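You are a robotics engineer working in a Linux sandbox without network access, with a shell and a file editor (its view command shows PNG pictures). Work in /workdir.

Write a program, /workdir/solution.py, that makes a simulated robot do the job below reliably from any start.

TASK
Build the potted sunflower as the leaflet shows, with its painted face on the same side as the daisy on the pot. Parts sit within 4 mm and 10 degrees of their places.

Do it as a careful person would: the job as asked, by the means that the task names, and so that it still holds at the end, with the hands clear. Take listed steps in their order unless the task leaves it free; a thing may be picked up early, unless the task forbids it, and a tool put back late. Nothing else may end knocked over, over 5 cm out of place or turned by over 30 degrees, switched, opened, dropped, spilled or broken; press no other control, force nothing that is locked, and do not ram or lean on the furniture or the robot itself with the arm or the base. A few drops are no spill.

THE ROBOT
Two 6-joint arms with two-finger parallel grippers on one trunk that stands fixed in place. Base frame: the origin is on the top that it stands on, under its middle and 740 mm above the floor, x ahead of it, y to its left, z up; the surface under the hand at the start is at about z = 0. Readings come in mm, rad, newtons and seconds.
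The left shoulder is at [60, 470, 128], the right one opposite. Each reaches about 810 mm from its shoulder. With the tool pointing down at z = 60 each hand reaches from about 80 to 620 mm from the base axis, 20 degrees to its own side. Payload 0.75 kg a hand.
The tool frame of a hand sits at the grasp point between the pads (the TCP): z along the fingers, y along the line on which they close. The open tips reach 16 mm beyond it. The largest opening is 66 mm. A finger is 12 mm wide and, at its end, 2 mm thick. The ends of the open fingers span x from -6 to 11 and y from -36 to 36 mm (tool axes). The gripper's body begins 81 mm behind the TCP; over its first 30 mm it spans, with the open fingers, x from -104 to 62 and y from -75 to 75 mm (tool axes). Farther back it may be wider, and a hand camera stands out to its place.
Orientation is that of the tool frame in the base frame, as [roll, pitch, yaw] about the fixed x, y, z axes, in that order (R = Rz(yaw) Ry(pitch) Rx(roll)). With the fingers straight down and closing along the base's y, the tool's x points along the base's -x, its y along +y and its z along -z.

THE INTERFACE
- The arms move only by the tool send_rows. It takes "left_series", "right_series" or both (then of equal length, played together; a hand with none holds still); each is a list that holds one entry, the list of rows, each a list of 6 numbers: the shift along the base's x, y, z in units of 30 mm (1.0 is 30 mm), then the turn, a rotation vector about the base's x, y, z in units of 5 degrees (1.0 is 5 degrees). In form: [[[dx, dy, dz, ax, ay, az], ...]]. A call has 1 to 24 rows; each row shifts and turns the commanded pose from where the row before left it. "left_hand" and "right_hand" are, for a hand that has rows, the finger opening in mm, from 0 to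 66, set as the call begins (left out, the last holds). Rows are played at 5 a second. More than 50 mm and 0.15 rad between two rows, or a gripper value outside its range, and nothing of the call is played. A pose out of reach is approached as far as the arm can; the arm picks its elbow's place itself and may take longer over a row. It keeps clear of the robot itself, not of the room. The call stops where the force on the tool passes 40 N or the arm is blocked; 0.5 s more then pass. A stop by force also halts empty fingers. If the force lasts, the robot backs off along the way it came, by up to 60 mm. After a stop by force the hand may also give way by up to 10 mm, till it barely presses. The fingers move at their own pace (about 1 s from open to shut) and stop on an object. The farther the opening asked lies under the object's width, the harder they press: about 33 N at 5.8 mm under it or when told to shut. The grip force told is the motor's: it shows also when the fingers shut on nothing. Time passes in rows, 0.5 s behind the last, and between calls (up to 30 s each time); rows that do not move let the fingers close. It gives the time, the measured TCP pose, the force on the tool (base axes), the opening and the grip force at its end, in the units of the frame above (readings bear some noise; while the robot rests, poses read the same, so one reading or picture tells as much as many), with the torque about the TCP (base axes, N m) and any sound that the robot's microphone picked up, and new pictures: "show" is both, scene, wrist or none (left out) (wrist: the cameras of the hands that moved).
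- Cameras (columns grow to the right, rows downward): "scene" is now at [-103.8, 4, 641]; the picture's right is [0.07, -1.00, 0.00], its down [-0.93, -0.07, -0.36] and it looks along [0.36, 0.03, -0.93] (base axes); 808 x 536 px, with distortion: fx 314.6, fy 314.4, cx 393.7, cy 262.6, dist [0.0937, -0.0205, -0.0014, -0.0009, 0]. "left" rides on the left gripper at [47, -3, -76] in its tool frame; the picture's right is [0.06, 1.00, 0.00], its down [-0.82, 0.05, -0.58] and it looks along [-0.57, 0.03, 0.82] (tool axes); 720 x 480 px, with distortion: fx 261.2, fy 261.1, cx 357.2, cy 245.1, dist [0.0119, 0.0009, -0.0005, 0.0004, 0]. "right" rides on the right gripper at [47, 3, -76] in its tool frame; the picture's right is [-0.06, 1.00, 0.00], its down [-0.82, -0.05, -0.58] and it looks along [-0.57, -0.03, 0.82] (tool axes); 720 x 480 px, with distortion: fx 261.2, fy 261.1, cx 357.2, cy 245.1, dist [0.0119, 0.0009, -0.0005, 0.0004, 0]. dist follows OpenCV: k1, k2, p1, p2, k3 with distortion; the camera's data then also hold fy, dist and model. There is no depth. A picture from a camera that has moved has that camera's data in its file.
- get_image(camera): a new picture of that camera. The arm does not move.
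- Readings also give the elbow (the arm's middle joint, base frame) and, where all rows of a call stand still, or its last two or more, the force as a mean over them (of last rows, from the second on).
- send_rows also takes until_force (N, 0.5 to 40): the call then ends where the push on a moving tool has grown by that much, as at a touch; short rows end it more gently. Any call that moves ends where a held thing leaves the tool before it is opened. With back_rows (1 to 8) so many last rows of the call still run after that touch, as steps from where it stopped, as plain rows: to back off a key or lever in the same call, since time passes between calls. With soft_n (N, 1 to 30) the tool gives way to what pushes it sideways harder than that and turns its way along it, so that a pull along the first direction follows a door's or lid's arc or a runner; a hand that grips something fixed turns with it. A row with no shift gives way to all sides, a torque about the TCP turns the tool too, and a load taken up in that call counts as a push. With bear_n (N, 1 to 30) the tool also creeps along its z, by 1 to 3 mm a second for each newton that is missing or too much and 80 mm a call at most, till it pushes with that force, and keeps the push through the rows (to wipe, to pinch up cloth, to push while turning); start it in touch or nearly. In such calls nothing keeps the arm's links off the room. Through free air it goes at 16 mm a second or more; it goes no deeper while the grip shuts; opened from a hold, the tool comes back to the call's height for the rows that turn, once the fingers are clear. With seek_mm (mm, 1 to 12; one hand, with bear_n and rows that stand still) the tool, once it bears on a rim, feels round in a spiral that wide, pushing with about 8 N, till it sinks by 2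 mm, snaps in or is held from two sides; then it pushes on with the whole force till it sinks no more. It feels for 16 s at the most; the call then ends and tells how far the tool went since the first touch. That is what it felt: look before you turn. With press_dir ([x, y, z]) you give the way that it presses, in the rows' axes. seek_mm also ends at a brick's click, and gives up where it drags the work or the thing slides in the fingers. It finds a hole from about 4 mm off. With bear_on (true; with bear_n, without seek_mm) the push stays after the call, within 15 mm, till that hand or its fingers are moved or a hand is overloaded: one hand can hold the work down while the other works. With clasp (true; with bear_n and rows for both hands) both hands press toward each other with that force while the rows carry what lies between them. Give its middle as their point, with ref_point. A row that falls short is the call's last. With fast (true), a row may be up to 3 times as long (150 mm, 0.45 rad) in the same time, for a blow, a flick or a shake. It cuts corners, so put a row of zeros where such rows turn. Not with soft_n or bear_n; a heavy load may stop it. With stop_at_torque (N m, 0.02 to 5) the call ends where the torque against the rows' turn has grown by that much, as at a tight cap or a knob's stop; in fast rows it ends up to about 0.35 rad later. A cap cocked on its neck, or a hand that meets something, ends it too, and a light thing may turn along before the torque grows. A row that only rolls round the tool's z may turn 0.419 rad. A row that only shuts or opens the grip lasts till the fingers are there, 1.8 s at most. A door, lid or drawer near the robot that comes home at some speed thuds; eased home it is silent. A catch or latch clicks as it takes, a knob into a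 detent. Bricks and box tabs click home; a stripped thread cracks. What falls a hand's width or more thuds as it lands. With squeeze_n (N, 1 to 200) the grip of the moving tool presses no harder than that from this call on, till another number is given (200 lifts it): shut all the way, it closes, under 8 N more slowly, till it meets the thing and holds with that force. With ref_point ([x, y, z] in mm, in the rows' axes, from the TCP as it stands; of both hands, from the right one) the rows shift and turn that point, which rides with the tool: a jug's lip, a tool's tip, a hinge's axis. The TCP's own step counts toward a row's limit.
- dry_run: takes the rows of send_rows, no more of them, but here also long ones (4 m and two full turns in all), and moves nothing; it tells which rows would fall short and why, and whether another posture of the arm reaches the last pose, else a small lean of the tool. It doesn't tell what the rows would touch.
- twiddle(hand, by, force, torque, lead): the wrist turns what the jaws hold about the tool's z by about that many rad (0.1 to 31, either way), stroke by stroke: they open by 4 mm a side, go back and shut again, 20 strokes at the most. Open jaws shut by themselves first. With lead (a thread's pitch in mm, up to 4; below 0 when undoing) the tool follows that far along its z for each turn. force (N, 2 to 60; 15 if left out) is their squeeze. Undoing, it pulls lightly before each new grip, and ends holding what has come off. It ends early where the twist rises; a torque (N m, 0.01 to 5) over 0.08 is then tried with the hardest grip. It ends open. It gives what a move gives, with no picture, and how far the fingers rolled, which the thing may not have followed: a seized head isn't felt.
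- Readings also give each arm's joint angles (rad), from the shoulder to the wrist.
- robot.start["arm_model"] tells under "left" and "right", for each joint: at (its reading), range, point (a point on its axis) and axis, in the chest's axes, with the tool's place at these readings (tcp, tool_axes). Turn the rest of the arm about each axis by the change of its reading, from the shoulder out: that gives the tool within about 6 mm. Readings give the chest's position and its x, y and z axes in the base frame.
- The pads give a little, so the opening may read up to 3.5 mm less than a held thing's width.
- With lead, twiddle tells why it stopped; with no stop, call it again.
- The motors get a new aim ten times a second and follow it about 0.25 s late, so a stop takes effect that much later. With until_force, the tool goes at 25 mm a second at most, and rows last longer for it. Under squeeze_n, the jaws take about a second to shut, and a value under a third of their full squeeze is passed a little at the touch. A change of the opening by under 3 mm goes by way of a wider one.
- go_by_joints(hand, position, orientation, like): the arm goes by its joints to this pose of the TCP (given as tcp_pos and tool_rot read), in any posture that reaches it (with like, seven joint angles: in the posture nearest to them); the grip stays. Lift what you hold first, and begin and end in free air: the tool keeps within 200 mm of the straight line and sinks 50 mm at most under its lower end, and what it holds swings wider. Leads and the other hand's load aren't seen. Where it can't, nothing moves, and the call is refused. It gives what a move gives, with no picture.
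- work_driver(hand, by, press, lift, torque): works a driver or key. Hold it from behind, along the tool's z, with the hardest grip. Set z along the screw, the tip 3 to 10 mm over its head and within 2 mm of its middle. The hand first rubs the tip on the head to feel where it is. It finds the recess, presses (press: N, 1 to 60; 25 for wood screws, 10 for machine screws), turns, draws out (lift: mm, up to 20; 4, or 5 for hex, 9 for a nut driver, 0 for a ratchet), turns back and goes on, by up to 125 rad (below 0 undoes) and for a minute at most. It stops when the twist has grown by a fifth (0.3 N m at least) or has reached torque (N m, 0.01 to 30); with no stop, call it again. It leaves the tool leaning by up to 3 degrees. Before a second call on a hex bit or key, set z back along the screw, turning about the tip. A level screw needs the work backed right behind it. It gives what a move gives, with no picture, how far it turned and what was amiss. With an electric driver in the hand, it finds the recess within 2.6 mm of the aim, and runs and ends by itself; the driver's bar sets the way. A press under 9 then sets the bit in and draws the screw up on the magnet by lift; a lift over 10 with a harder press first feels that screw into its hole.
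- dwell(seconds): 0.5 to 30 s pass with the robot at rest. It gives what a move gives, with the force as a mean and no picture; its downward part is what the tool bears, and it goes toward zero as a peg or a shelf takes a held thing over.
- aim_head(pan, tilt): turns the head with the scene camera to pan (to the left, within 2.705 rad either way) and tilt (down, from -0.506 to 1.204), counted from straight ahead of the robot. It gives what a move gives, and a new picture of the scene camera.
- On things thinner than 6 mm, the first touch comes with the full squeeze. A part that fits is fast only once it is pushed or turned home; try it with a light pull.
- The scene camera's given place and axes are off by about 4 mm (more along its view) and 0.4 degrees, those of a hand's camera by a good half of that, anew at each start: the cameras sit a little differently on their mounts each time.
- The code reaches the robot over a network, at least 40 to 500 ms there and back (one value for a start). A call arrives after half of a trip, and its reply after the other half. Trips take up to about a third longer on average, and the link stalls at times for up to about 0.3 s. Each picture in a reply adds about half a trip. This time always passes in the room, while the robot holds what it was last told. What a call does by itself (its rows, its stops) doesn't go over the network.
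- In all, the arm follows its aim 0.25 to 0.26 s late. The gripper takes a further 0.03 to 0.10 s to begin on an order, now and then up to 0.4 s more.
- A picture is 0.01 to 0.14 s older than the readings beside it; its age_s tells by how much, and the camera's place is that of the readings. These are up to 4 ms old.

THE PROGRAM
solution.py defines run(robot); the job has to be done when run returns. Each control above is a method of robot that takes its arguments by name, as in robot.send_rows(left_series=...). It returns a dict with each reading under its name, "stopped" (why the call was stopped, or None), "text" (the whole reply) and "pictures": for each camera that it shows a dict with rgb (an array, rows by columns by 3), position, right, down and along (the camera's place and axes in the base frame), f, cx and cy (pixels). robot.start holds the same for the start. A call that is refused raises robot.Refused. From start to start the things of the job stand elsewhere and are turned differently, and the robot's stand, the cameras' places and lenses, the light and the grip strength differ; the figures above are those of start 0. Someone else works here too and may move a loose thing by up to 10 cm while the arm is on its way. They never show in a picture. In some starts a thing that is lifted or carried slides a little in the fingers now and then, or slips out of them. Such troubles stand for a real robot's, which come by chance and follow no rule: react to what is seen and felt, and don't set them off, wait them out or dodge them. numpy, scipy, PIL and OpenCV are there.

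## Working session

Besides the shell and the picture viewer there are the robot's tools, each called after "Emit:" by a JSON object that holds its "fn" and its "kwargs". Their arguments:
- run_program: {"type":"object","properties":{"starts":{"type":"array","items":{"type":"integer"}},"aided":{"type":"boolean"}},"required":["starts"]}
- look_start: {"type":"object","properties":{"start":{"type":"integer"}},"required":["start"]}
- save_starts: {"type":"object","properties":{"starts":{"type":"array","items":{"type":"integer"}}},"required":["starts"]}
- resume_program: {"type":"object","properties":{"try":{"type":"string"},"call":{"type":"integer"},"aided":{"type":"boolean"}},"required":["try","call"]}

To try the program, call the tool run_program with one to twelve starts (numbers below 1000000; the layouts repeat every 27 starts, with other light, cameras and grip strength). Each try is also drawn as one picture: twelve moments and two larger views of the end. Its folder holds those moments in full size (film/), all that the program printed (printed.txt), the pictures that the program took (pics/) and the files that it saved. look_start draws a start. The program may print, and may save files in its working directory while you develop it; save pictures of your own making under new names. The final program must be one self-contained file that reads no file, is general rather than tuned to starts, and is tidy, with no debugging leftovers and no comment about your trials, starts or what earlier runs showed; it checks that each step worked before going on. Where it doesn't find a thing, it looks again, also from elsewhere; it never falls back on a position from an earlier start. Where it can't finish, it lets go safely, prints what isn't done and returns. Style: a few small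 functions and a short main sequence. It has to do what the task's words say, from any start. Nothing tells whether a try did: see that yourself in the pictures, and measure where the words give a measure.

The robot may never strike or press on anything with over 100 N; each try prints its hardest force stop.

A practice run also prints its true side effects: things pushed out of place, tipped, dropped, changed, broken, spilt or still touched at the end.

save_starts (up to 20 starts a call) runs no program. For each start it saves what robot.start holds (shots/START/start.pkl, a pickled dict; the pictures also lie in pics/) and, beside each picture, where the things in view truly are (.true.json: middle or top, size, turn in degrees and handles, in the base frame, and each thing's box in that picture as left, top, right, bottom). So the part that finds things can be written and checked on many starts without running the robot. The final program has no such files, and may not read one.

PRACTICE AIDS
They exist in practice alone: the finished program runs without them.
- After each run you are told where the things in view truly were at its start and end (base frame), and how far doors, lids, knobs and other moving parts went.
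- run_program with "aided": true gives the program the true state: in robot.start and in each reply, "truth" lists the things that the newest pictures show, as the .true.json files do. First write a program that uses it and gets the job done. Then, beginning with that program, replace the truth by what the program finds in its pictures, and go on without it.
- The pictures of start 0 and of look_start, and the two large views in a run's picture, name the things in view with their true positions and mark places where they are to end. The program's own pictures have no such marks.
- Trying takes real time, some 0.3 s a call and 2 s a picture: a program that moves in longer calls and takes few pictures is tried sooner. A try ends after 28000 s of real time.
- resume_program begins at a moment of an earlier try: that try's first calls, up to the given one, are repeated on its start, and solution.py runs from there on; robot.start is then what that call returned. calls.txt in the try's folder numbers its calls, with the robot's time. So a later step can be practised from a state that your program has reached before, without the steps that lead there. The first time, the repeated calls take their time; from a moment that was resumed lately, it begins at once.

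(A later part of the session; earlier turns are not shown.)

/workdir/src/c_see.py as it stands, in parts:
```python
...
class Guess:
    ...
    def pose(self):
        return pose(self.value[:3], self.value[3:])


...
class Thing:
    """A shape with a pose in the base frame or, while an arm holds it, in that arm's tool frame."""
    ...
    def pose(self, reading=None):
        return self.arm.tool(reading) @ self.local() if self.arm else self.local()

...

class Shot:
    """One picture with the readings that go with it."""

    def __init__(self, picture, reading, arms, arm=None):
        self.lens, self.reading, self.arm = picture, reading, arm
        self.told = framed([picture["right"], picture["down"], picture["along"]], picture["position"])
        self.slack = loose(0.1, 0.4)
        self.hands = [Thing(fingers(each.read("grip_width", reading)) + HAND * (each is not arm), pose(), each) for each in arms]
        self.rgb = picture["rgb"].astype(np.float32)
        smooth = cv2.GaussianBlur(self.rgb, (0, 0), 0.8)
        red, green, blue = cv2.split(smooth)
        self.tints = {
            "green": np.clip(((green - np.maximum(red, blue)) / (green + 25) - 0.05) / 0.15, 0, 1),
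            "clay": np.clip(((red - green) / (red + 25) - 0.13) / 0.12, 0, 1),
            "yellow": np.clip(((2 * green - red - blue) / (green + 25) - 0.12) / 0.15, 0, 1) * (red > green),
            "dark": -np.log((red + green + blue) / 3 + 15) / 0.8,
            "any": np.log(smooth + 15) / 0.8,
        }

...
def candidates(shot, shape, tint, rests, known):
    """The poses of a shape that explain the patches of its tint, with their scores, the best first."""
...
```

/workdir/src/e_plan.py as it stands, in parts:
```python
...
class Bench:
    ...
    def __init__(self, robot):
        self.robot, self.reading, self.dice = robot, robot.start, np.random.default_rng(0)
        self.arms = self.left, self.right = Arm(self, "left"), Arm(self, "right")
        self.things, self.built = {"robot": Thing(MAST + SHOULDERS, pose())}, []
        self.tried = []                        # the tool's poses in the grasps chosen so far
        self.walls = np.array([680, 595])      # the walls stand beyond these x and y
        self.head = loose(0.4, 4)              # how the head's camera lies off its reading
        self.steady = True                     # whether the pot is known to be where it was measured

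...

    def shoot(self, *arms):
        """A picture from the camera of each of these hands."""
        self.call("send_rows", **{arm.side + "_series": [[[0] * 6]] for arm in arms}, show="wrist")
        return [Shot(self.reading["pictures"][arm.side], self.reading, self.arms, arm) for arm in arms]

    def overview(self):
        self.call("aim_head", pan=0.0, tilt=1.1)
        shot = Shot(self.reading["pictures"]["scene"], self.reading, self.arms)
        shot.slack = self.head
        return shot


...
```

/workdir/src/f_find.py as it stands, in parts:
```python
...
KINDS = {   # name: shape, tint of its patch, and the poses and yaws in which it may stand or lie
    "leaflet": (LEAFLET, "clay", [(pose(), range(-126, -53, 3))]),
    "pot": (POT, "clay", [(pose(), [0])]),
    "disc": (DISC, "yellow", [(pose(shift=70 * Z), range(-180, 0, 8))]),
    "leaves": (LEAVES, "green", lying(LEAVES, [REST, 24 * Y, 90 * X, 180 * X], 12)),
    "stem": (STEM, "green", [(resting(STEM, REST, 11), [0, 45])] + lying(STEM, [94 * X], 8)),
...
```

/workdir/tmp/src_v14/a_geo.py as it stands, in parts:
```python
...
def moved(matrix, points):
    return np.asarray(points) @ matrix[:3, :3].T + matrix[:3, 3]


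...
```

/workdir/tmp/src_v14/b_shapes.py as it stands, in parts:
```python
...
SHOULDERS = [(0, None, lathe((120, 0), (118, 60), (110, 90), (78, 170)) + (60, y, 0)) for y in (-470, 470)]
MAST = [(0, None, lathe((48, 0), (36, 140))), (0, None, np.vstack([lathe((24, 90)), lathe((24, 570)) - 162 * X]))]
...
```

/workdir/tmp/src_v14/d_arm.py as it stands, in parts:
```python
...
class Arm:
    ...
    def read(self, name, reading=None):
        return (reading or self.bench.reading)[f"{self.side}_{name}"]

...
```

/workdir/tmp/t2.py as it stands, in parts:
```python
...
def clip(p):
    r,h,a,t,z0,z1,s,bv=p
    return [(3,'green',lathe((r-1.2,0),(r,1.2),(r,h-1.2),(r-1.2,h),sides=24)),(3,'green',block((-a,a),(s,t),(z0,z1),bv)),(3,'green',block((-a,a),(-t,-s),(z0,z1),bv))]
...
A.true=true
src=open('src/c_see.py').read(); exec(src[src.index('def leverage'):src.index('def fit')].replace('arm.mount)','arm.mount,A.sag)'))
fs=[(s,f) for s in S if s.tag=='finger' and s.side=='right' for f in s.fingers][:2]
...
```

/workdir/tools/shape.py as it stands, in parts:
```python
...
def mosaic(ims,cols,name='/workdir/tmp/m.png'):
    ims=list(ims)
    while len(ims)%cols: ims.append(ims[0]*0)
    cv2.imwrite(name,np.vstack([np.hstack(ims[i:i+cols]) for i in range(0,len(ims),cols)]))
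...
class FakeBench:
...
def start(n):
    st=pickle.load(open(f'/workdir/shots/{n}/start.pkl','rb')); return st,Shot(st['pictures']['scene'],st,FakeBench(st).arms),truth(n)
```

```bash
cd /workdir && cat src/g_build.py; cat dev/harness.py; cat tools/build.sh
```

```text
# ---------------------------------------------------------------- building

Hold = collections.namedtuple("Hold", "point headings width back turns worth", defaults=[3])
Step = collections.namedtuple("Step", "name base entry seat holds")
QUARTERS, HALVES = np.outer((0, 180, 90, 270), Z), np.outer((0, 180), Z)
STEPS = [   # the part's height in its base's frame at entry and when seated, and how it may be gripped and turned
    Step("stem", "pot", 72, 37, [Hold(105 * Z, (0, 90, 180, 270), 10, 0, QUARTERS)]),
    Step("leaves", "stem", 150, 62, [Hold(11.5 * Z, headings, 24, back, HALVES)
                                     for headings in ((0, 180), (-30, 30, 150, 210)) for back in (0, 4)]),
    Step("clip", "stem", 150, 134, [Hold(30 * Z, (0, 180), 15.5, 0, HALVES), Hold(30 * Z, (90, 270), 39.4, 3, HALVES, 2)]),
    Step("disc", "clip", 101, 83, [Hold(REST, (0, 180), 1.2, 6, [REST]),
                                   Hold(REST, (0, 180), 1.2, 6, np.outer((6, -6, 20, -20, 40, -40), Y), 0.5)]),
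]
IN_HAND = [1.5, 6, 4, 3, 0.6, 3]      # a held part slides and turns between the pads, but hardly any other way
LET_GO = [2, 2, 2, 4, 4, 3]
STANDING = [0.1, 0.1, 1.5, 4, 4, 0.6]
HOVER = 20                            # how high a part waits over its entry


def gape(width):
    """How far the fingers open around a part."""
    return min(max(width + 16, 28), OPEN)


def seat_of(bench, step):
    return bench.things[step.base].pose() @ pose(shift=step.seat * Z)


def on_plant(bench, name):
    return name in bench.things and norm((bench.things[name].centre() - bench.things["pot"].centre())[:2]) < 20


def in_hand(bench, name):
    return name in bench.things and bench.things[name].arm is not None


def grasps(bench, step):
    """Yields ways to grip a part, the plainest first, each after marks for the room that it leaves."""
    thing, seat = bench.things[step.name], seat_of(bench, step)
    arms = sorted(bench.arms, key=lambda arm: norm(arm.shoulder - thing.centre()))
    for hold, arm in itertools.product(step.holds, arms):
        here, there = Room(bench, arm, gape(hold.width)), Room(bench, arm, gape(hold.width), [thing])
        tools = [upright(heading, lean, hold.point) @ pose(shift=-PAD - hold.back * Z)
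                 for heading in hold.headings for lean in range(-90, 91, 5)]
        for tool in sorted(tools, key=lambda tool: (thing.pose() @ tool)[2, 2] + tool[2, 2]):
            fresh = all(norm(gap(thing.pose() @ tool, tried)) > 14 for tried in bench.tried)
            picking = min(here.comfort(thing.pose() @ tool) // 4, 3 if fresh else 0.9)
            for turn in hold.turns if picking > 0 else []:
                placing = there.comfort(seat @ pose(turn) @ tool, step.entry - step.seat + HOVER + 12) // 4
                yield (np.clip(placing, 0, min(picking, hold.worth)), picking), arm, hold, tool, turn


def choose_grasp(bench, step):
    """The arm, hold and tool pose to take a part by; turns the part's frame to the way it is to be seated."""
    options = []
    for option in grasps(bench, step):
        options.append(option)
        if option[0][0] == 3:
            break
    if not options:
        raise Trouble(f"no grasp of the {step.name} leaves room")
    _, arm, hold, tool, turn = max(options, key=lambda option: option[0][0] or option[0][1] / 10)
    thing = bench.things[step.name]
    bench.things[step.name] = Thing(thing.shape, thing.pose() @ pose(-turn))
    bench.tried.append(thing.pose() @ tool)
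    return arm, hold, pose(turn) @ tool


def pick(bench, step):
    """Takes a part up, and checks that it is in the hand."""
    park_both(bench)
    arm, hold, grasp = choose_grasp(bench, step)
    thing = bench.things[step.name]
    above = Room(bench, arm).rise(arm.solve(thing.pose() @ grasp))
    travel(bench, arm, above)
    arm.settle(arm.true(above), 2, 5)
    if match(bench, bench.shoot(arm), {thing: [1, 1, 2, 2, 2, 1]}, 3) < 0.35:
        raise Trouble(f"the {step.name} was moved")
    tool = thing.pose() @ grasp
    arm.grip(gape(hold.width))
    if not arm.glide(lifted(tool, 2), 12):
        raise Trouble(f"the fingers met something above the {step.name}")
    arm.settle(tool)
    arm.grip(0)
    if not hold.width - 4.5 < arm.read("grip_width") < hold.width + 2:
        arm.grip(gape(hold.width))
        raise Trouble(f"the fingers missed the {step.name}")
    frame = inv(arm.tool()) @ thing.pose()
    bench.things[step.name] = Thing(thing.shape, pose(shift=-moved(frame, hold.point)[1] * Y) @ frame, arm)
    withdraw(bench, arm)


def let_go(bench, name):
    """Loosens the grip first, so that the part comes to rest between the fingers, and then leaves it."""
    thing = bench.things[name]
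    bench.things[name], width = Thing(thing.shape, thing.pose()), thing.arm.read("grip_width")
    thing.arm.grip(min(width + 3.5, OPEN))
    thing.arm.grip(gape(width))
    withdraw(bench, thing.arm)


def set_down(bench, name):
    """Puts the held part on a free, plain spot of the bench: upright if it can stand so, else tipped."""
    thing = bench.things[name]
    arm, shot = thing.arm, bench.overview()
    room, options = Room(bench, arm), []
    for _ in range(300):
        spot = np.r_[bench.dice.uniform((60, -330), (330, 330)), 0]
        tip = bench.dice.choice({"stem": [90], "disc": [0]}.get(name, [0, 90]))
        tool = pose(bench.dice.uniform(0, 360) * Z, spot) @ resting(thing.shape, tip * X, 20) @ inv(thing.local())
        if np.ptp(sample(shot.tints["dark"], shot.pixels(spot + lathe((10, 0), (20, 0), (30, 0)))[None])) < 0.25:
            options.append((room.comfort(tool) - tip / 12, tool))
    comfort, tool = max(options, key=lambda option: option[0], default=(0, None))
    if comfort > 0:
        travel(bench, arm, arm.solve(lifted(tool, 10)))
    arm.glide(lifted(arm.tool(), -arm.tool()[2, 3]), 5, 6)
    let_go(bench, name)


def sight_in(bench, name, base, shots):
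    """Fits a part and a thing below it to these pictures, so that each is known relative to the other."""
    part = bench.things[name]
    for shot in shots:
        if shot.arm is not shots[-1].arm:      # the two arms never quite agree
            shot.slack.spread = loose(0.4, 3).spread
    spreads = {part: np.array(IN_HAND if part.arm else LET_GO, float), bench.things[base]: STANDING}
    if part.shape is DISC:
        spreads[part][1] = 0.01      # no turn about its own axis can be seen
    if match(bench, shots, spreads) < 0.45:
        raise Trouble(f"the {name} or the {base} is not where it should be")


def is_seated(bench, step, shots):
    """Whether these pictures show a part in its place; it cannot sit any lower than that.

    All the play in the plant adds up in the disc, so that is held against the pot.
    """
    if step.name == "disc":
        sight_in(bench, "disc", "pot", shots)
        restack(bench)
    else:
        sight_in(bench, step.name, step.base, shots)
    misses = [inv(seat_of(bench, step) @ pose(turn)) @ bench.things[step.name].pose() for turn in step.holds[0].turns]
    return any(norm(miss[:3, 3].clip([-99, -99, 0])) < 3.7 and norm(turn_of(miss)) < 7 for miss in misses)


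def place(bench, step):
    """Brings the held part over its base, lines it up under the other hand's eye and pushes it home."""
    held, base = bench.things[step.name], bench.things[step.base]
    arm, watcher, flat = held.arm, bench.other(held.arm), held.shape is DISC and held

    def tool_at(height):
        return base.pose() @ pose(shift=height * Z) @ inv(held.local())

    if not flat:
        match(bench, bench.shoot(arm), {held: IN_HAND})
    way = [arm.solve(tool_at(height)) for height in (step.entry + HOVER, step.entry, step.seat)]
    if any(joints is None for joints in way):
        set_down(bench, step.name)
        raise Trouble(f"the {step.name} has to be gripped anew")
    travel(bench, arm, way[0])
    arm.settle(tool_at(step.entry + HOVER - 3), 2, 4)
    mouth, shots = moved(base.pose(), (step.entry - 60 * bool(flat)) * Z), []
    for bound in ([], way):
        shots.append(look(bench, watcher, mouth, 150, 30 if step.base == "pot" else 10, shots, 12, flat, bound=bound))
    sight_in(bench, step.name, step.base, shots + bench.shoot(arm))
    for _ in range(3):
        arm.glide(tool_at(step.entry + 5), 8)
        arm.settle(tool_at(step.entry + 4), 0.7, 2)
        sight_in(bench, step.name, step.base, shots + bench.shoot(watcher, arm))
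        arm.settle(tool_at(step.entry + 3), 0.45, 2)
        arm.glide(tool_at(step.entry - 12), 2, 7)
        if gap(tool_at(step.entry), arm.tool())[5] > 4:
            break
    else:
        raise Trouble(f"the {step.name} does not go in")
    arm.glide(tool_at(step.seat + 5), 7, 10)
    arm.glide(tool_at(step.seat - 3), 2, 7)
    let_go(bench, step.name)


def restack(bench):
    for step in STEPS[:len(bench.built)]:
        bench.things[step.name] = Thing(KINDS[step.name][0], seat_of(bench, step))


def follow_pot(bench):
    """Checks that the pot is still in its place; if it is not, finds it and the plant on it anew."""
    pot, shot = bench.things["pot"], bench.overview()
    score, shift = slide(shot, pot, layers(shot, bench.things.values()), 70)
    if score > 0.3 and norm(shift) < 3.5 and bench.steady:
        return
    bench.steady = False
    if score > 0.3:
        spot = shot.ground(shot.pixels(pot.centre()) + shift, pot.centre()[2])[0]
        bench.things["pot"] = Thing(POT, pose(shift=spot - pot.centre()) @ pot.pose())
    else:
        survey(bench, ["pot"], "pot", from_head=False)
    restack(bench)
    measure_pot(bench)
    restack(bench)
    bench.steady = True


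def add(bench, step):
    """Gets one part onto the plant."""
    park_both(bench)
    follow_pot(bench)
    astray = [name for name in KINDS if name != "pot" and not on_plant(bench, name) and not in_hand(bench, name)]
    survey(bench, astray, step.name, from_head=step.name in bench.things)
    if not in_hand(bench, step.name):
        shots = locate(bench, step.name)
        if on_plant(bench, step.name) and is_seated(bench, step, shots):
            return
        pick(bench, step)
    place(bench, step)
    if not is_seated(bench, step, locate(bench, "disc") if step.name == "disc" else bench.shoot(*bench.arms)):
        raise Trouble(f"the {step.name} does not sit right")


def prepare(bench):
    """Finds everything and calibrates both arms."""
    survey(bench, ["leaflet"], None)
    park_both(bench)
    survey(bench, list(KINDS), "pot")
    sights = measure_pot(bench)
    survey(bench, ["stem"], "stem")
    tie_arms(bench, sights)
    find_wall(bench)


def clear_up(bench):
    for name in KINDS:
        if in_hand(bench, name):
            set_down(bench, name)
    park_both(bench)


def still_held(bench, thing):
    """The opening tells whether a part is between the fingers; for the thin disc it takes a picture."""
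    if thing.shape is not DISC:
        return thing.arm.read("grip_width") > 3
    return match(bench, bench.shoot(thing.arm), {thing: [1, 0.01, 3, 1, 1, 1]}, 1) > 0.4


def recover(bench):
    """Notes a part that has left the fingers, and gets both hands out from among the things."""
    for name, thing in bench.things.items():
        if thing.arm and not still_held(bench, thing):
            bench.things[name] = Thing(thing.shape, thing.pose())
    for arm in bench.arms:
        if arm.read("grip_width") < OPEN - 5:
            withdraw(bench, arm)


def persist(bench, job, *arguments):
    """Does a job, trying again after any trouble; tells whether it got done."""
    for _ in range(8):
        try:
            recover(bench)
            job(bench, *arguments)
            return True
        except (Trouble, ValueError, cv2.error) as trouble:
            print(trouble)
    return False


def run(robot):
    bench = Bench(robot)
    if persist(bench, prepare):
        for step in STEPS:
            if not persist(bench, add, step):
                break
            bench.built.append(step.name)
            restack(bench)
    persist(bench, clear_up)
    left_over = [step.name for step in STEPS[len(bench.built):]]
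    print(f"not built in: {', '.join(left_over)}" if left_over else "the sunflower is built")
# ======== development harness (not part of the final program)
import re, pickle, sys, time, traceback
np.set_printoptions(precision=1, suppress=True, linewidth=220)
TXT=open('log.txt','w'); REPLIES=[]; STATE={'n':0,'fits':0,'truth':{}, 'calls':0}
NAMES={'pot':'daisy pot','stem':'square stem','leaves':'leaf pair','clip':'disc clip','disc':'sunflower disc','leaflet':'sunflower leaflet'}
def say(*a): print(f"[{STATE['calls']} {STATE.get('t',0):.0f}s]",*a,file=TXT,flush=True)
def name_of(t): return next((k for k,v in KINDS.items() if v[0] is t.shape),'hand')
def overlay(shot,things,others=(),size=330,label=''):
    mask=layers(shot,list(things)+list(others)); pts=[]
    for t in things:
        for tint,p,px,n in outline(shot,t,mask):
            o,th=find_edges(shot,tint,px,n,2); pts+=list(zip(px,th&(abs(o)<1.2)))
    a=np.array([p for p,_ in pts]) if pts else np.array([[0,0],[720,480]]); c=(a.min(0)+a.max(0))/2; r=(a.max(0)-a.min(0)).max()/2+12
    sc=size/2/r; M=np.array([[sc,0,-(c[0]-r)*sc],[0,sc,-(c[1]-r)*sc]])
    im=cv2.warpAffine(np.ascontiguousarray(shot.lens['rgb'][...,::-1]),M,(size,size),flags=cv2.INTER_CUBIC)
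    for p,ok in pts: cv2.circle(im,tuple(np.int32((M[:,:2]@p+M[:,2])*8)),7,(255,0,0) if ok else (0,0,255),-1,cv2.LINE_AA,3)
    cv2.putText(im,label,(3,14),0,.45,(255,0,255),1)
    return im
def draw(sights,others,tag):
    shots=list(dict.fromkeys(s for s,_ in sights)); ims=[overlay(s,[t for q,t in sights if q is s],others,label=f"{tag} {s.arm.side if s.arm else ''}") for s in shots]
    cols=min(6,len(ims)); ims+=[ims[0]*0]*(-len(ims)%cols)
    cv2.imwrite(f"fit_{STATE['calls']:04d}_{STATE['fits']:03d}_{tag}.jpg",np.vstack([np.hstack(ims[i:i+cols]) for i in range(0,len(ims),cols)]))
_fit=fit
def fit(sights,guesses,others=(),**kw):
    c=_fit(sights,guesses,others,**kw); who=sys._getframe(1).f_code.co_name; who=sys._getframe(2).f_code.co_name if who=='match' else who; STATE['fits']+=1
    if who not in('circle_pot','sight_fingers'):
        say('fit',who,[name_of(t) for _,t in sights[:2]],' '.join(f'{b}/{a}' for a,b in c),*[g.value for g in guesses]); draw(sights,others,who)
    return c
def traced(f):
    def g(*a,**k):
        t=time.process_time()
        try: r=f(*a,**k)
        except Exception as e: say('!!',f.__name__,repr(e)); raise
        note=''
        if f.__name__ in('survey','locate','measure_pot','tie_arms','pick','sight_in','let_go'):
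            for n,th in a[0].things.items():
                T=STATE['truth'].get(NAMES.get(n))
                if T and (f.__name__=='survey' or (n in('pot','stem') and f.__name__ in('measure_pot','tie_arms')) or n in [getattr(x,k,x) for x in a[1:] if not isinstance(x,list) for k in ('name','base')]):
                    pts=np.vstack([c for _,_,c in th.shape]); mid=moved(th.pose(),(pts.min(0)+pts.max(0))/2)
                    note+=f" {n}{mid-T['centre']}y{(yaw_of(th.pose())-T['yaw']+180)%360-180:.1f}t{tilt_of(th.pose()):.1f}/{T['tilt']}"
        if f.__name__=='choose_grasp': note=f'{r[0].side} width {r[1].width} back {r[1].back} worth {r[1].worth} lean {tilt_of(r[2]@pose(180*X)):.0f}'
        if f.__name__=='find_wall': note=a[0].walls
        if f.__name__=='is_seated': m=inv(seat_of(a[0],a[1]))@a[0].things[a[1].name].pose(); note=f'{r} {m[:3,3]} {turn_of(m)}'
        if f.__name__ in('shows_face','still_held'): note=r
        if f.__name__=='daisy_turn': note=r
        say(f.__name__,[getattr(x,'name',x) for x in a[1:2] if hasattr(x,'name') or isinstance(x,str)],f'{time.process_time()-t:.1f}s',note); return r
    return g
for _n in ('survey','locate','measure_pot','pick','place','sight_in','let_go','choose_grasp','daisy_turn','find_wall','tie_arms','is_seated','shows_face','set_down','recover','add','prepare','follow_pot','still_held','clear_up'): globals()[_n]=traced(globals()[_n])
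def watched(f):
    def g(self,goal,*a,**k):
        STATE['goal']=goal; STATE['arm']=self; n=STATE['calls']; STATE['rows']=[]; r=f(self,goal,*a,**k); STATE['arm']=None
        say(' ',f.__name__,self.side,a,'->',r,STATE['calls']-n,'calls, miss',gap(self.tool(),goal),'w',self.read('grip_width'))
        if f.__name__=='glide' and a[0]<8: say('     ',' '.join(STATE['rows']))
        return r
    return g
Arm.glide=watched(Arm.glide); Arm.settle=watched(Arm.settle)
_send=Arm.send
def send(self,commands,*a,**k):
    _send(self,commands,*a,**k)
    if STATE.get('arm') is self: e=gap(self.tool(),STATE['goal']); STATE['rows'].append(f"({e[3]:.1f} {e[4]:.1f} {e[5]:.1f} F{self.read('force')[2]:.0f})")
    d=gap(self.chain(self.joints())[0],self.chain(self.command)[0])
    if norm(d[3:])>22 or norm(d[:3])>4: say('   LAG',self.side,d,self.joints()*100)
Arm.send=send
class Spy:
    def __init__(s,robot): s.robot=robot; s.start=robot.start; s.Refused=robot.Refused; s.note(robot.start)
    def note(s,r):
        REPLIES.append(r); STATE['t']=r.get('t',0)
        for t in r.get('truth') or []:
            o=STATE['truth'].get(t['name'])
            if o and (norm(np.subtract(o['centre'],t['centre']))>2.5 or abs((o['yaw']-t['yaw']+180)%360-180)>2.5 or abs(o['tilt']-t['tilt'])>2.5): say('   TRUTH',t['name'],o['centre'],o['yaw'],o['tilt'],'->',t['centre'],t['yaw'],t['tilt'])
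            STATE['truth'][t['name']]=t
        for line in r.get('text','').split('\n'):
            if not re.match(r'(t:|left_|right_|chest|head pan|left joints|right joints|stops so far|hardest press|stopped)',line): say('TEXT',line)
        if r.get('stopped'): say('STOPPED',r['stopped'])
    def __getattr__(s,n):
        def call(**k):
            r=getattr(s.robot,n)(**k); STATE['calls']+=1; s.note(r); return r
        return call
_run=run
def run(robot):
    try: _run(Spy(robot))
    except Exception: say(traceback.format_exc()); print(traceback.format_exc()[-700:])
    finally: pickle.dump(REPLIES,open('log.pkl','wb')); print('t',STATE['t'],'calls',STATE['calls'],'cpu',round(time.process_time()))
#!/bin/bash
cd /workdir; cat src/*.py > solution.py; for f in "$@"; do echo >> solution.py; cat $f >> solution.py; done; python -m py_compile solution.py && wc -l solution.py
```

```bash
cd /workdir && cat tools/shape.py tools/replay.py tools/fake.py | head -150; ls tmp/*.py | tail -20; ls runs | tail -30
```

```text
"""dev helpers: overlay + shape parameter fitting"""
import pickle,sys,os
os.environ.setdefault('OMP_NUM_THREADS','1')
src=''.join(open('/workdir/src/'+f).read() for f in sorted(os.listdir('/workdir/src')) if f.endswith('.py'))
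exec(compile(src,'src','exec'))
np.set_printoptions(precision=2,suppress=True,linewidth=200)
def overlay(shot,things,others=(),box=None,sc=3,size=420,label=''):
    mask=layers(shot,list(things)+list(others)); pts=[]
    for t in things:
        for tint,p,px,n in outline(shot,t,mask):
            o,th=find_edges(shot,tint,px,n,2); pts+=list(zip(px,th&(abs(o)<1.2)))
    if box is None:
        a=np.array([p for p,_ in pts]) if pts else np.array([[0,0],[720,480]]); c=(a.min(0)+a.max(0))/2; r=(a.max(0)-a.min(0)).max()/2+12; box=(c[0]-r,c[1]-r,2*r)
    sc=size/box[2]; M=np.array([[sc,0,-box[0]*sc],[0,sc,-box[1]*sc]])
    im=cv2.warpAffine(np.ascontiguousarray(shot.lens['rgb'][...,::-1]),M,(size,size),flags=cv2.INTER_CUBIC)
    for p,ok in pts: cv2.circle(im,tuple(np.int32((M[:,:2]@p+M[:,2])*8)),9,(255,0,0) if ok else (0,0,255),-1,cv2.LINE_AA,3)
    cv2.putText(im,label,(3,14),0,.45,(255,0,255),1)
    return im
def mosaic(ims,cols,name='/workdir/tmp/m.png'):
    ims=list(ims)
    while len(ims)%cols: ims.append(ims[0]*0)
    cv2.imwrite(name,np.vstack([np.hstack(ims[i:i+cols]) for i in range(0,len(ims),cols)]))
def shapefit(sights,guesses,makers,p0,others=(),iters=6,sig=3.0,reach=3,swell=0.002):
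    """makers: {thing: f(p)->shape}. Joint Gauss-Newton on poses + shape parameters."""
    p=np.array(p0,float); shots=list(dict.fromkeys(s for s,_ in sights)); things=list(dict.fromkeys([t for _,t in sights]+list(others)))
    guesses=list(guesses)+[s.slack for s in shots]; spread=np.concatenate([g.spread for g in guesses]+[np.broadcast_to(sig,len(p)),[swell]])
    for it in range(iters):
        for t,f in makers.items(): t.shape=f(p)
        rows=[];mis=[]; masks={s:layers(s,things) for s in shots}
        for s,t in sights:
            lev=leverage(s,t,guesses); seen=s.relative(t); full=t.shape
            var=[makers[t](p+0.05*e) for e in np.eye(len(p))] if t in makers else None
            for k in range(len(full)):
                t.shape=[full[k]]
                for tint,pt,px,n in outline(s,t,masks[s]):
                    o,th=find_edges(s,tint,px,n,reach); sl=np.c_[n,-(n*pt[:,:2]).sum(1)/pt[:,2]]*s.lens['f']/pt[:,2:]
                    def sup(c):
                        r=s.project(rim(moved(seen,c))); e=np.roll(r,-1,0)-r; ok=norm(e,axis=1)>1e-6; nn=(e[:,::-1]*[1,-1])[ok]/norm(e[ok],axis=1)[:,None]
                        return -((px[:,None]-r[ok])*nn).sum(2).max(1)
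                    D=np.array([(sup(v[k][2])-sup(full[k][2]))/0.05 for v in var]).T if var else np.zeros((len(o),len(p)))
                    rows.append(np.c_[np.c_[np.cross(pt,sl),sl]@lev,D,np.ones(len(o))][th]); mis.append(o[th])
            t.shape=full
        rows=np.vstack(rows);mis=np.concatenate(mis); val=np.concatenate([g.value for g in guesses]+[p-p0,[0]]); step=val*0
        for scale in np.geomspace(reach,0.7,5):
            w=rows.T/(1+((mis-rows@step)/scale)**2)**2/.36; step=np.linalg.solve(w@rows+np.diag(spread**-2.),w@mis-val/spread**2)
        for g,c in zip(guesses,step[:6*len(guesses)].reshape(-1,6)): g.value+=c
        p+=step[6*len(guesses):-1]
    for t,f in makers.items(): t.shape=f(p)
    print('p',p,'swell',step[-1].round(2),'med px',np.median(abs(mis-rows@step)).round(3),'n',len(mis))
    return p
import json
class FakeBench:
    def __init__(b,st):
        b.robot=b; b.start=b.reading=st; b.arms=[Arm(b,s) for s in('left','right')]
def truth(n):
    T={}
    for c in('scene','left','right'): T.update({t['name']:t for t in json.load(open(f'/workdir/shots/{n}/pics/000_{c}.true.json'))['things']})
    return T
def start(n):
    st=pickle.load(open(f'/workdir/shots/{n}/start.pkl','rb')); return st,Shot(st['pictures']['scene'],st,FakeBench(st).arms),truth(n)
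exec(open('/workdir/tools/shape.py').read())
import re,time
np.set_printoptions(precision=1)
NAMES={'pot':'daisy pot','stem':'square stem','leaves':'leaf pair','clip':'disc clip','disc':'sunflower disc'}
class Run:
    def __init__(s,d):
        s.R=R=pickle.load(open(d+'/log.pkl','rb')); s.L=L=open(d+'/log.txt').read(); s.b=b=FakeBench(R[0]); b.left,b.right=b.arms; b.dice=np.random.default_rng(0); b.things={}
        line=[l for l in L.split('\n') if 'fit tie_arms' in l or 'fit measure_pot' in l][-1]
        v=[np.array(x.split(),float) for x in re.findall(r'\[([-\d. ]+)\]',line)[-4:]]
        b.left.offsets.value,b.left.mount.value,b.right.offsets.value,b.right.mount.value=v
        s.off=np.array((['0 0 0']+re.findall(r'(?:tie_arms|measure_pot) \[\] \S+  pot\[([-\d. ]+)\]',L))[-1].split(),float)*[1,1,0]
    def truth(s,c):
        T={}
        for r in s.R[:c+1]:
            for t in r.get('truth') or []: T[t['name']]=t
        return {k:T[v] for k,v in NAMES.items() if v in T}
    def shots(s,c,n):
        out=[]
        for i in range(c,0,-1):
            for a in s.b.arms:
                if a.side in (s.R[i].get('pictures') or {}): out.append(Shot(s.R[i]['pictures'][a.side],s.R[i],s.b.arms,a))
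            if len(out)>=n: break
        s.b.reading=s.R[c]; return out[::-1]
    def events(s,pat): return [int(c) for c in re.findall(r'\[(\d+) \d+s\] '+pat,s.L)]
"""kinematic stand-in: checks planning on all layouts without vision"""
exec(open('/workdir/tools/shape.py').read())
import time,traceback
NAMES={'pot':'daisy pot','stem':'square stem','leaves':'leaf pair','clip':'disc clip','disc':'sunflower disc','leaflet':'sunflower leaflet'}
real_candidates=candidates
def world(n):
    st,sh,T=start(n); W={}
    for k,v in NAMES.items():
        if v not in T or (k in('clip','leaves') and T[v]['tilt']>10): f=real_candidates(sh,*KINDS[k],[])[0][1]
        else:
            t=T[v]; z=t['centre'][2] if k=='disc' else t['foot_top_z'][0]; f=pose(t['yaw']*Z,t['centre'][:2]+[z])
            if k=='disc': f=f@pose(-3*X)
        W[k]=f
    return st,W
class FakeRobot:
    class Refused(Exception): pass
    def __init__(r,st):
        r.start=r.now=dict(st); r.now['text']=''; r.now['stopped']=None; r.b=FakeBench(st); r.cmd={a.side:a.chain(a.joints())[0] for a in r.b.arms}; r.q={a.side:a.joints() for a in r.b.arms}
        r.t=0; r.calls=0; r.pics=0; r.worst=(99,''); r.bench=None
    def aim_head(r,**k): r.t+=1.2; r.calls+=1; r.pics+=1; return r.now
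    def send_rows(r,show=None,**k):
        r.calls+=1; r.now=dict(r.now); n=0
        for a in r.b.arms:
            rows=k.get(a.side+'_series')
            if not rows: continue
            r.pics+=bool(show); n=len(rows[0]); assert n<=24
            if a.side+'_hand' in k:
                w=k[a.side+'_hand']; r.now[a.side+'_grip_width']=w if w else r.hold.width-0.5
            for row in rows[0]:
                row=np.array(row)*[30,30,30,5,5,5]; assert norm(row[:3])<50 and norm(row[3:])<8.59,row
                c=pose(row[3:])@r.cmd[a.side]; c[:3,3]=r.cmd[a.side][:3,3]+row[:3]; r.cmd[a.side]=c; q=r.q[a.side]
                for _ in range(8): q=q+a.toward(c,q,a.chain(q)[0])
                assert norm(gap(c,a.chain(q)[0]))<1 and abs(q-r.q[a.side]).max()<.5,('jump',q,r.q[a.side])
                r.q[a.side]=q
            T=a.chain(q)[0]; r.now[a.side+'_joint angles']=np.insert(q,2,0); r.now[a.side+'_tcp_pos']=T[:3,3]; r.now[a.side+'_tool_rot']=Rotation.from_matrix(T[:3,:3]).as_euler('xyz')
            r.now[a.side+'_force']=np.zeros(3)
            for s in STEPS:
                th=r.bench.things.get(s.name)
                if th and th.arm and th.arm.side==a.side:
                    m=(inv(seat_of(r.bench,s))@T@th.local())[:3,3]
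                    if norm(m[:2])<5 and m[2]<0.5 or moved(T@th.local(),th.points())[:,2].min()<0 and r.setting: r.now[a.side+'_force']=20*Z
        r.t+=n*.2+.8; return r.now
class FakeShot:
    def __init__(s,bench,arm):
        s.arm=arm; s.cam=arm.tool()@pose(shift=CAMERA) if arm else pose(shift=(-104,4,641)); s.slack=loose(1,1); s.hands=[None,None]; s.tints={'dark':np.zeros((9,9),np.float32)}
    def camera(s): return s.cam
    def pixels(s,p): return p[...,:2]*0
def shoot(b,*arms):
    b.call("send_rows", **{arm.side + "_series": [[[0] * 6]] for arm in arms}, show="wrist"); return [FakeShot(b,a) for a in arms]
def overview(b): b.call('aim_head'); return FakeShot(b,None)
Bench.shoot=shoot; Bench.overview=overview
_init=Bench.__init__
def init(b,r): _init(b,r); r.bench=b
Bench.__init__=init
fit=lambda sights,*a,**k: np.array([[100,100]]*len(sights)); aim=lambda *a:1; _sl,_la=slide,layers; slide=lambda s,*a:(1,np.zeros(2)) if isinstance(s,FakeShot) else _sl(s,*a); layers=lambda s,*a:0 if isinstance(s,FakeShot) else _la(s,*a); daisy_turn=lambda *a:0; shows_face=lambda *a:True
def find_wall(b): b.walls[1]=598 if R.n in (2,7,17,21,4,20,16) else 640
def candidates(shot,shape,*a): return [(1,R.W[k]) for k,v in KINDS.items() if v[0] is shape]
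LOG=[]
_cg=choose_grasp
def choose_grasp(b,s):
    t=time.process_time(); arm,hold,g=_cg(b,s); R.hold=hold; th=b.things[s.name]
    LOG.append(f"{s.name} {arm.side[0]}{[h is hold for h in s.holds].index(True)} {tilt_of(g@pose(180*X)):.0f} {Room(b,arm,gape(hold.width)).comfort(th.pose()@g):.0f}/{Room(b,arm,gape(hold.width),[th]).comfort(seat_of(b,s)@g,s.entry-s.seat+32):.0f}")
    return arm,hold,g
_lg=let_go
def let_go(b,name): _lg(b,name); R.W[name]=b.things[name].pose()
_sd=set_down
tmp/t24.py
tmp/t25.py
tmp/t26.py
tmp/t27.py
tmp/t3.py
tmp/t4.py
tmp/t40.py
tmp/t41.py
tmp/t42.py
tmp/t43.py
tmp/t44.py
tmp/t45.py
tmp/t46.py
tmp/t47.py
tmp/t48.py
tmp/t5.py
tmp/t6.py
tmp/t7.py
tmp/t8.py
tmp/t9.py
016_start0
016_start1
016_start14
016_start20
016_start5
016_start9
017_start0
017_start1
017_start14
017_start20
017_start5
017_start9
018_start17
018_start2
018_start3
018_start4
018_start5
018_start8
019_start10
019_start11
019_start6
019_start7
019_start8
019_start9
020_start39
020_start40
020_start42
020_start43
020_start45
020_start52
```

```bash
cd /workdir && python3 - <<'E'
import re
p='src/c_see.py'; s=open(p).read()
s=s.replace('''class Shot:
    """One picture with the readings that go with it."""

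    def __init__(self, picture, reading, arms, arm=None):''','''def cast_of(picture):
    """A camera's colour cast, from a picture that is mostly grey."""
    rgb = picture["rgb"].astype(np.float32)
    plain = rgb[(rgb.min(2) > 30) & (rgb.max(2) < 245)]
    return np.median(plain / plain[:, 1:2], axis=0)


class Shot:
    """One picture with the readings that go with it."""

    def __init__(self, picture, reading, arms, arm=None, cast=1):''')
s=s.replace('''self.rgb = picture["rgb"].astype(np.float32)
        smooth''','''self.rgb = np.float32(picture["rgb"] / cast)
        smooth''')
open(p,'w').write(s)
p='src/e_plan.py'; s=open(p).read()
s=s.replace('''        self.things, self.built = {"robot"''','''        self.casts = {camera: cast_of(picture) for camera, picture in robot.start["pictures"].items()}
        self.things, self.built = {"robot"''')
s=s.replace('''    def shoot(self, *arms):''','''    def shot(self, camera, arm=None):
        return Shot(self.reading["pictures"][camera], self.reading, self.arms, arm, self.casts[camera])

    def shoot(self, *arms):''')
s=s.replace('''[Shot(self.reading["pictures"][arm.side], self.reading, self.arms, arm) for arm in arms]''','''[self.shot(arm.side, arm) for arm in arms]''')
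s=s.replace('''shot = Shot(self.reading["pictures"]["scene"], self.reading, self.arms)''','''shot = self.shot("scene")''')
open(p,'w').write(s)
p='tools/shape.py'; s=open(p).read()
s=s.replace("Shot(st['pictures']['scene'],st,FakeBench(st).arms)","Shot(st['pictures']['scene'],st,FakeBench(st).arms,None,cast_of(st['pictures']['scene']))")
open(p,'w').write(s)
p='tools/replay.py'; s=open(p).read()
s=s.replace("s.b.arms,a))","s.b.arms,a,cast_of(s.R[0]['pictures'][a.side])))")
open(p,'w').write(s)
E
cat > tmp/t50.py <<'E'
exec(open('/workdir/tools/shape.py').read())
NAMES={'pot':'daisy pot','stem':'square stem','leaves':'leaf pair','clip':'disc clip','disc':'sunflower disc','leaflet':'sunflower leaflet'}
for n in map(int,sys.argv[1:]):
    st,sh,T=start(n); known=[Thing(MAST+SHOULDERS,pose())]; line=f"{n} "+' '.join(str(np.log(cast_of(st['pictures'][c]))[[0,2]]) for c in ('scene','left','right'))
    for k in KINDS:
        f=candidates(sh,*KINDS[k],known)
        if f and f[0][0]>.42:
            th=Thing(KINDS[k][0],f[0][1]); known.append(th); pts=np.vstack([c for _,_,c in th.shape]); mid=moved(th.pose(),(pts.min(0)+pts.max(0))/2)
            t=T.get(NAMES[k]); line+=f" {k} {f[0][0]:.2f}/"+(f"{norm((mid-t['centre'])[:2]):.0f}" if t else '?')
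        else: line+=f" {k} --{f[0][0] if f else 0:.2f}"
    print(line,flush=True)
E
(python3 tmp/t50.py $(seq 1000 1019) > tmp/a.txt & python3 tmp/t50.py $(seq 1020 1039) > tmp/b.txt; wait); cat tmp/a.txt tmp/b.txt
```

```text
1000 [-0.03  0.  ] [ 0.04 -0.06] [-0.02 -0.02] leaflet 0.82/7 pot 0.91/4 disc 0.96/7 leaves 0.92/1 stem 0.87/5 clip 0.83/3
1001 [-0.07  0.01] [-0.04 -0.01] [-0.02 -0.02] leaflet 0.93/? pot 0.90/2 disc 0.99/3 leaves 0.86/6 stem 0.90/4 clip 0.88/8
1002 [ 0.   -0.05] [ 0.03 -0.08] [ 0.04 -0.07] leaflet 0.75/11 pot 0.86/7 disc 0.63/4 leaves 0.81/6 stem 0.86/6 clip 0.93/4
1003 [ 0.02 -0.07] [ 0.03 -0.1 ] [ 0.12 -0.12] leaflet 0.88/2 pot 0.95/1 disc 0.88/1 leaves 0.73/9 stem 0.92/4 clip 0.83/5
1004 [ 0.02 -0.04] [ 0.04 -0.08] [-0.03 -0.04] leaflet 0.79/6 pot 0.89/2 disc 0.94/4 leaves 0.84/5 stem 0.92/5 clip 0.84/1
1005 [ 0.01 -0.05] [ 0.   -0.11] [ 0.03 -0.09] leaflet 0.91/4 pot 0.89/7 disc 0.97/3 leaves 0.71/6 stem 0.92/6 clip 0.95/6
1006 [ 0.03 -0.07] [ 0.06 -0.09] [ 0.04 -0.09] leaflet 0.86/3 pot 0.83/5 disc 0.94/2 leaves 0.87/5 stem 0.93/3 clip 0.81/8
1007 [-0.05 -0.01] [-0.02 -0.03] [ 0.02 -0.07] leaflet 0.87/8 pot 0.83/7 disc 0.88/2 leaves 0.93/9 stem 0.92/4 clip 0.82/5
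1008 [ 0.05 -0.07] [-0.02 -0.02] [ 0.01 -0.04] leaflet 0.80/10 pot 0.88/8 disc 0.88/5 leaves 0.84/4 stem 0.93/5 clip 0.95/13
1009 [-0.02 -0.03] [ 0.02 -0.07] [ 0.   -0.03] leaflet 0.74/7 pot 0.92/6 disc 0.69/11 leaves 0.63/1 stem 0.93/5 clip 0.89/7
1010 [ 0.04 -0.08] [-0.02 -0.07] [ 0.03 -0.09] leaflet 0.74/6 pot 0.84/3 disc 0.95/6 leaves 0.68/7 stem 0.90/4 clip 0.92/9
1011 [ 0.01 -0.06] [ 0.02 -0.09] [ 0.01 -0.07] leaflet 0.77/9 pot 0.87/4 disc 0.85/6 leaves 0.71/8 stem 0.89/4 clip 0.89/3
1012 [-0.04  0.03] [-0.05 -0.01] [-0.02 -0.03] leaflet 0.76/7 pot 0.83/7 disc 0.49/9 leaves 0.68/4 stem 0.89/7 clip 0.97/8
1013 [ 0.   -0.06] [ 0.02 -0.08] [ 0.   -0.08] leaflet 0.78/2 pot 0.86/4 disc 0.96/3 leaves 0.82/5 stem 0.86/5 clip 0.85/9
1014 [-0.01 -0.02] [-0.08  0.  ] [-0.   -0.04] leaflet 0.84/8 pot 0.84/6 disc 0.89/6 leaves 0.72/10 stem 0.93/6 clip 0.79/2
1015 [-0.03 -0.03] [-0.02 -0.08] [-0.05 -0.05] leaflet 0.88/6 pot 0.96/3 disc 0.61/4 leaves 0.67/5 stem 0.89/1 clip 0.87/12
1016 [ 0.01 -0.07] [ 0.01 -0.06] [ 0.03 -0.07] leaflet 0.88/3 pot 0.85/5 disc 0.55/8 leaves 0.87/8 stem 0.87/5 clip 0.81/6
1017 [ 0.02 -0.05] [-0.04 -0.02] [ 0.02 -0.07] leaflet 0.87/2 pot 0.84/5 disc 0.95/3 leaves 0.79/3 stem 0.83/6 clip 0.93/5
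1018 [ 0.   -0.03] [ 0.03 -0.08] [ 0.   -0.03] leaflet 0.90/3 pot 0.78/5 disc 0.82/3 leaves 0.69/3 stem 0.90/3 clip 0.92/8
1019 [ 0.   -0.06] [-0.08 -0.01] [-0.02 -0.06] leaflet 0.78/8 pot 0.82/4 disc 0.98/5 leaves 0.81/7 stem 0.88/5 clip 0.94/6
1020 [ 0.   -0.05] [ 0.04 -0.1 ] [ 0.16 -0.14] leaflet 0.73/10 pot 0.95/7 disc 0.78/7 leaves 0.78/4 stem 0.92/7 clip 0.98/8
1021 [ 0.02 -0.07] [ 0.03 -0.08] [-0.03 -0.02] leaflet 0.78/8 pot 0.89/6 disc 0.98/7 leaves 0.73/7 stem 0.92/5 clip 0.96/10
1022 [-0.01 -0.01] [ 0.01 -0.04] [-0.07 -0.01] leaflet 0.91/3 pot 0.92/7 disc 0.97/7 leaves 0.70/7 stem 0.94/6 clip 0.85/6
1023 [ 0.   -0.05] [ 0.02 -0.06] [-0.03 -0.02] leaflet 0.90/6 pot 0.88/5 disc 0.86/3 leaves 0.78/11 stem 0.92/6 clip 0.87/8
1024 [ 0.03 -0.04] [ 0.02 -0.05] [ 0.02 -0.05] leaflet 0.84/4 pot 0.86/6 disc 0.96/4 leaves 0.87/4 stem 0.88/7 clip 0.92/2
1025 [ 0.   -0.01] [-0.02 -0.03] [-0.04 -0.  ] leaflet 0.71/8 pot 0.84/4 disc 0.61/6 leaves 0.64/5 stem 0.93/4 clip 0.94/6
1026 [ 0.03 -0.05] [ 0.03 -0.07] [ 0.06 -0.08] leaflet 0.74/2 pot 0.91/1 disc 0.94/4 leaves 0.74/3 stem 0.87/0 clip 0.87/2
1027 [ 0.03 -0.06] [ 0.01 -0.07] [-0.   -0.04] leaflet 0.82/3 pot 0.91/0 disc 0.88/2 leaves 0.92/4 stem 0.88/1 clip 0.84/3
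1028 [ 0.   -0.05] [ 0.01 -0.04] [ 0.   -0.06] leaflet 0.85/3 pot 0.84/7 disc 0.95/3 leaves 0.84/8 stem 0.91/3 clip 0.91/10
1029 [ 0.   -0.01] [-0.02 -0.02] [ 0.   -0.02] leaflet 0.74/8 pot 0.84/8 disc 0.69/9 leaves 0.74/8 stem 0.85/9 clip 0.93/8
1030 [ 0.07 -0.11] [ 0.05 -0.1 ] [ 0.11 -0.13] leaflet 0.94/7 pot 0.91/7 disc 0.87/5 leaves 0.76/7 stem 0.93/5 clip 0.86/6
1031 [-0.02  0.  ] [-0.04 -0.02] [-0.04  0.  ] leaflet 0.70/8 pot 0.92/5 disc 0.98/8 leaves 0.87/5 stem 0.87/5 clip 0.86/3
1032 [0. 0.] [-0.04  0.02] [ 0.02 -0.01] leaflet 0.88/3 pot 0.91/3 disc 0.99/4 leaves 0.73/3 stem 0.93/2 clip 0.88/2
1033 [ 0.04 -0.1 ] [ 0.08 -0.15] [ 0.   -0.08] leaflet 0.47/11 pot 0.85/5 disc 0.99/5 leaves 0.78/6 stem 0.91/6 clip 0.84/6
1034 [-0.01 -0.02] [-0.02 -0.04] [-0.01 -0.02] leaflet 0.73/8 pot 0.81/9 disc 0.94/6 leaves 0.92/8 stem 0.88/11 clip 0.79/11
1035 [-0.01 -0.06] [ 0.03 -0.1 ] [ 0.03 -0.08] leaflet 0.83/4 pot 0.77/5 disc 0.88/1 leaves 0.78/7 stem 0.88/5 clip 0.88/7
1036 [0. 0.] [ 0.08 -0.07] [-0.02  0.  ] leaflet 0.84/2 pot 0.96/5 disc 0.73/9 leaves 0.67/2 stem 0.89/2 clip 0.91/6
1037 [ 0.03 -0.06] [ 0.05 -0.06] [-0.04 -0.03] leaflet 0.86/5 pot 0.90/6 disc 0.90/6 leaves 0.72/7 stem 0.87/3 clip 0.90/4
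1038 [-0.01 -0.01] [-0.02 -0.01] [-0.03 -0.02] leaflet 0.87/4 pot 0.93/7 disc 0.75/6 leaves 0.78/12 stem 0.88/7 clip 0.94/7
1039 [-0.03 -0.03] [ 0.03 -0.05] [-0.03 -0.03] leaflet 0.64/6 pot 0.84/4 disc 0.47/6 leaves 0.73/7 stem 0.93/1 clip 0.93/6
```

```bash
cd /workdir && sed 's/^for n in map/_c=cast_of; cast_of=lambda p:np.ones(3)\nfor n in map/' tmp/t50.py > tmp/t51.py && python3 tmp/t51.py 1002 1009 1012 1015 1016 1025 1033 1039 && cat > tmp/t52.py <<'E'
exec(open('/workdir/tools/shape.py').read())
ims=[]
for n in (1012,1039,1033,1016):
    st,sh,T=start(n); im=np.uint8(sh.rgb.clip(0,255))[...,::-1]
    ims.append(np.ascontiguousarray(im[60:440,150:650]))
    ims.append(np.uint8(np.dstack([sh.tints['yellow'],sh.tints['green'],sh.tints['clay']])*255)[60:440,150:650])
mosaic(ims,4)
E
python3 tmp/t52.py
```

```text
1002 [0. 0.] [0. 0.] [0. 0.] leaflet 0.74/11 pot 0.86/7 disc 0.62/5 leaves 0.80/6 stem 0.88/7 clip 0.89/5
1009 [0. 0.] [0. 0.] [0. 0.] leaflet 0.75/7 pot 0.89/6 disc 0.69/11 leaves 0.61/6 stem 0.93/4 clip 0.89/6
1012 [0. 0.] [0. 0.] [0. 0.] leaflet 0.76/9 pot 0.73/7 disc 0.49/13 leaves 0.69/4 stem 0.91/8 clip 0.97/8
1015 [0. 0.] [0. 0.] [0. 0.] leaflet 0.89/4 pot 0.84/2 disc 0.61/5 leaves 0.65/5 stem 0.91/1 clip 0.88/12
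1016 [0. 0.] [0. 0.] [0. 0.] leaflet 0.89/3 pot 0.87/5 disc 0.55/7 leaves 0.86/8 stem 0.88/5 clip 0.81/6
1025 [0. 0.] [0. 0.] [0. 0.] leaflet 0.71/8 pot 0.84/4 disc 0.60/6 leaves 0.64/5 stem 0.94/4 clip 0.93/6
1033 [0. 0.] [0. 0.] [0. 0.] leaflet 0.48/11 pot 0.94/5 disc 0.99/5 leaves 0.76/6 stem 0.89/5 clip 0.83/5
1039 [0. 0.] [0. 0.] [0. 0.] leaflet 0.64/6 pot 0.75/7 disc 0.48/12 leaves 0.71/9 stem 0.96/2 clip 0.93/6
```

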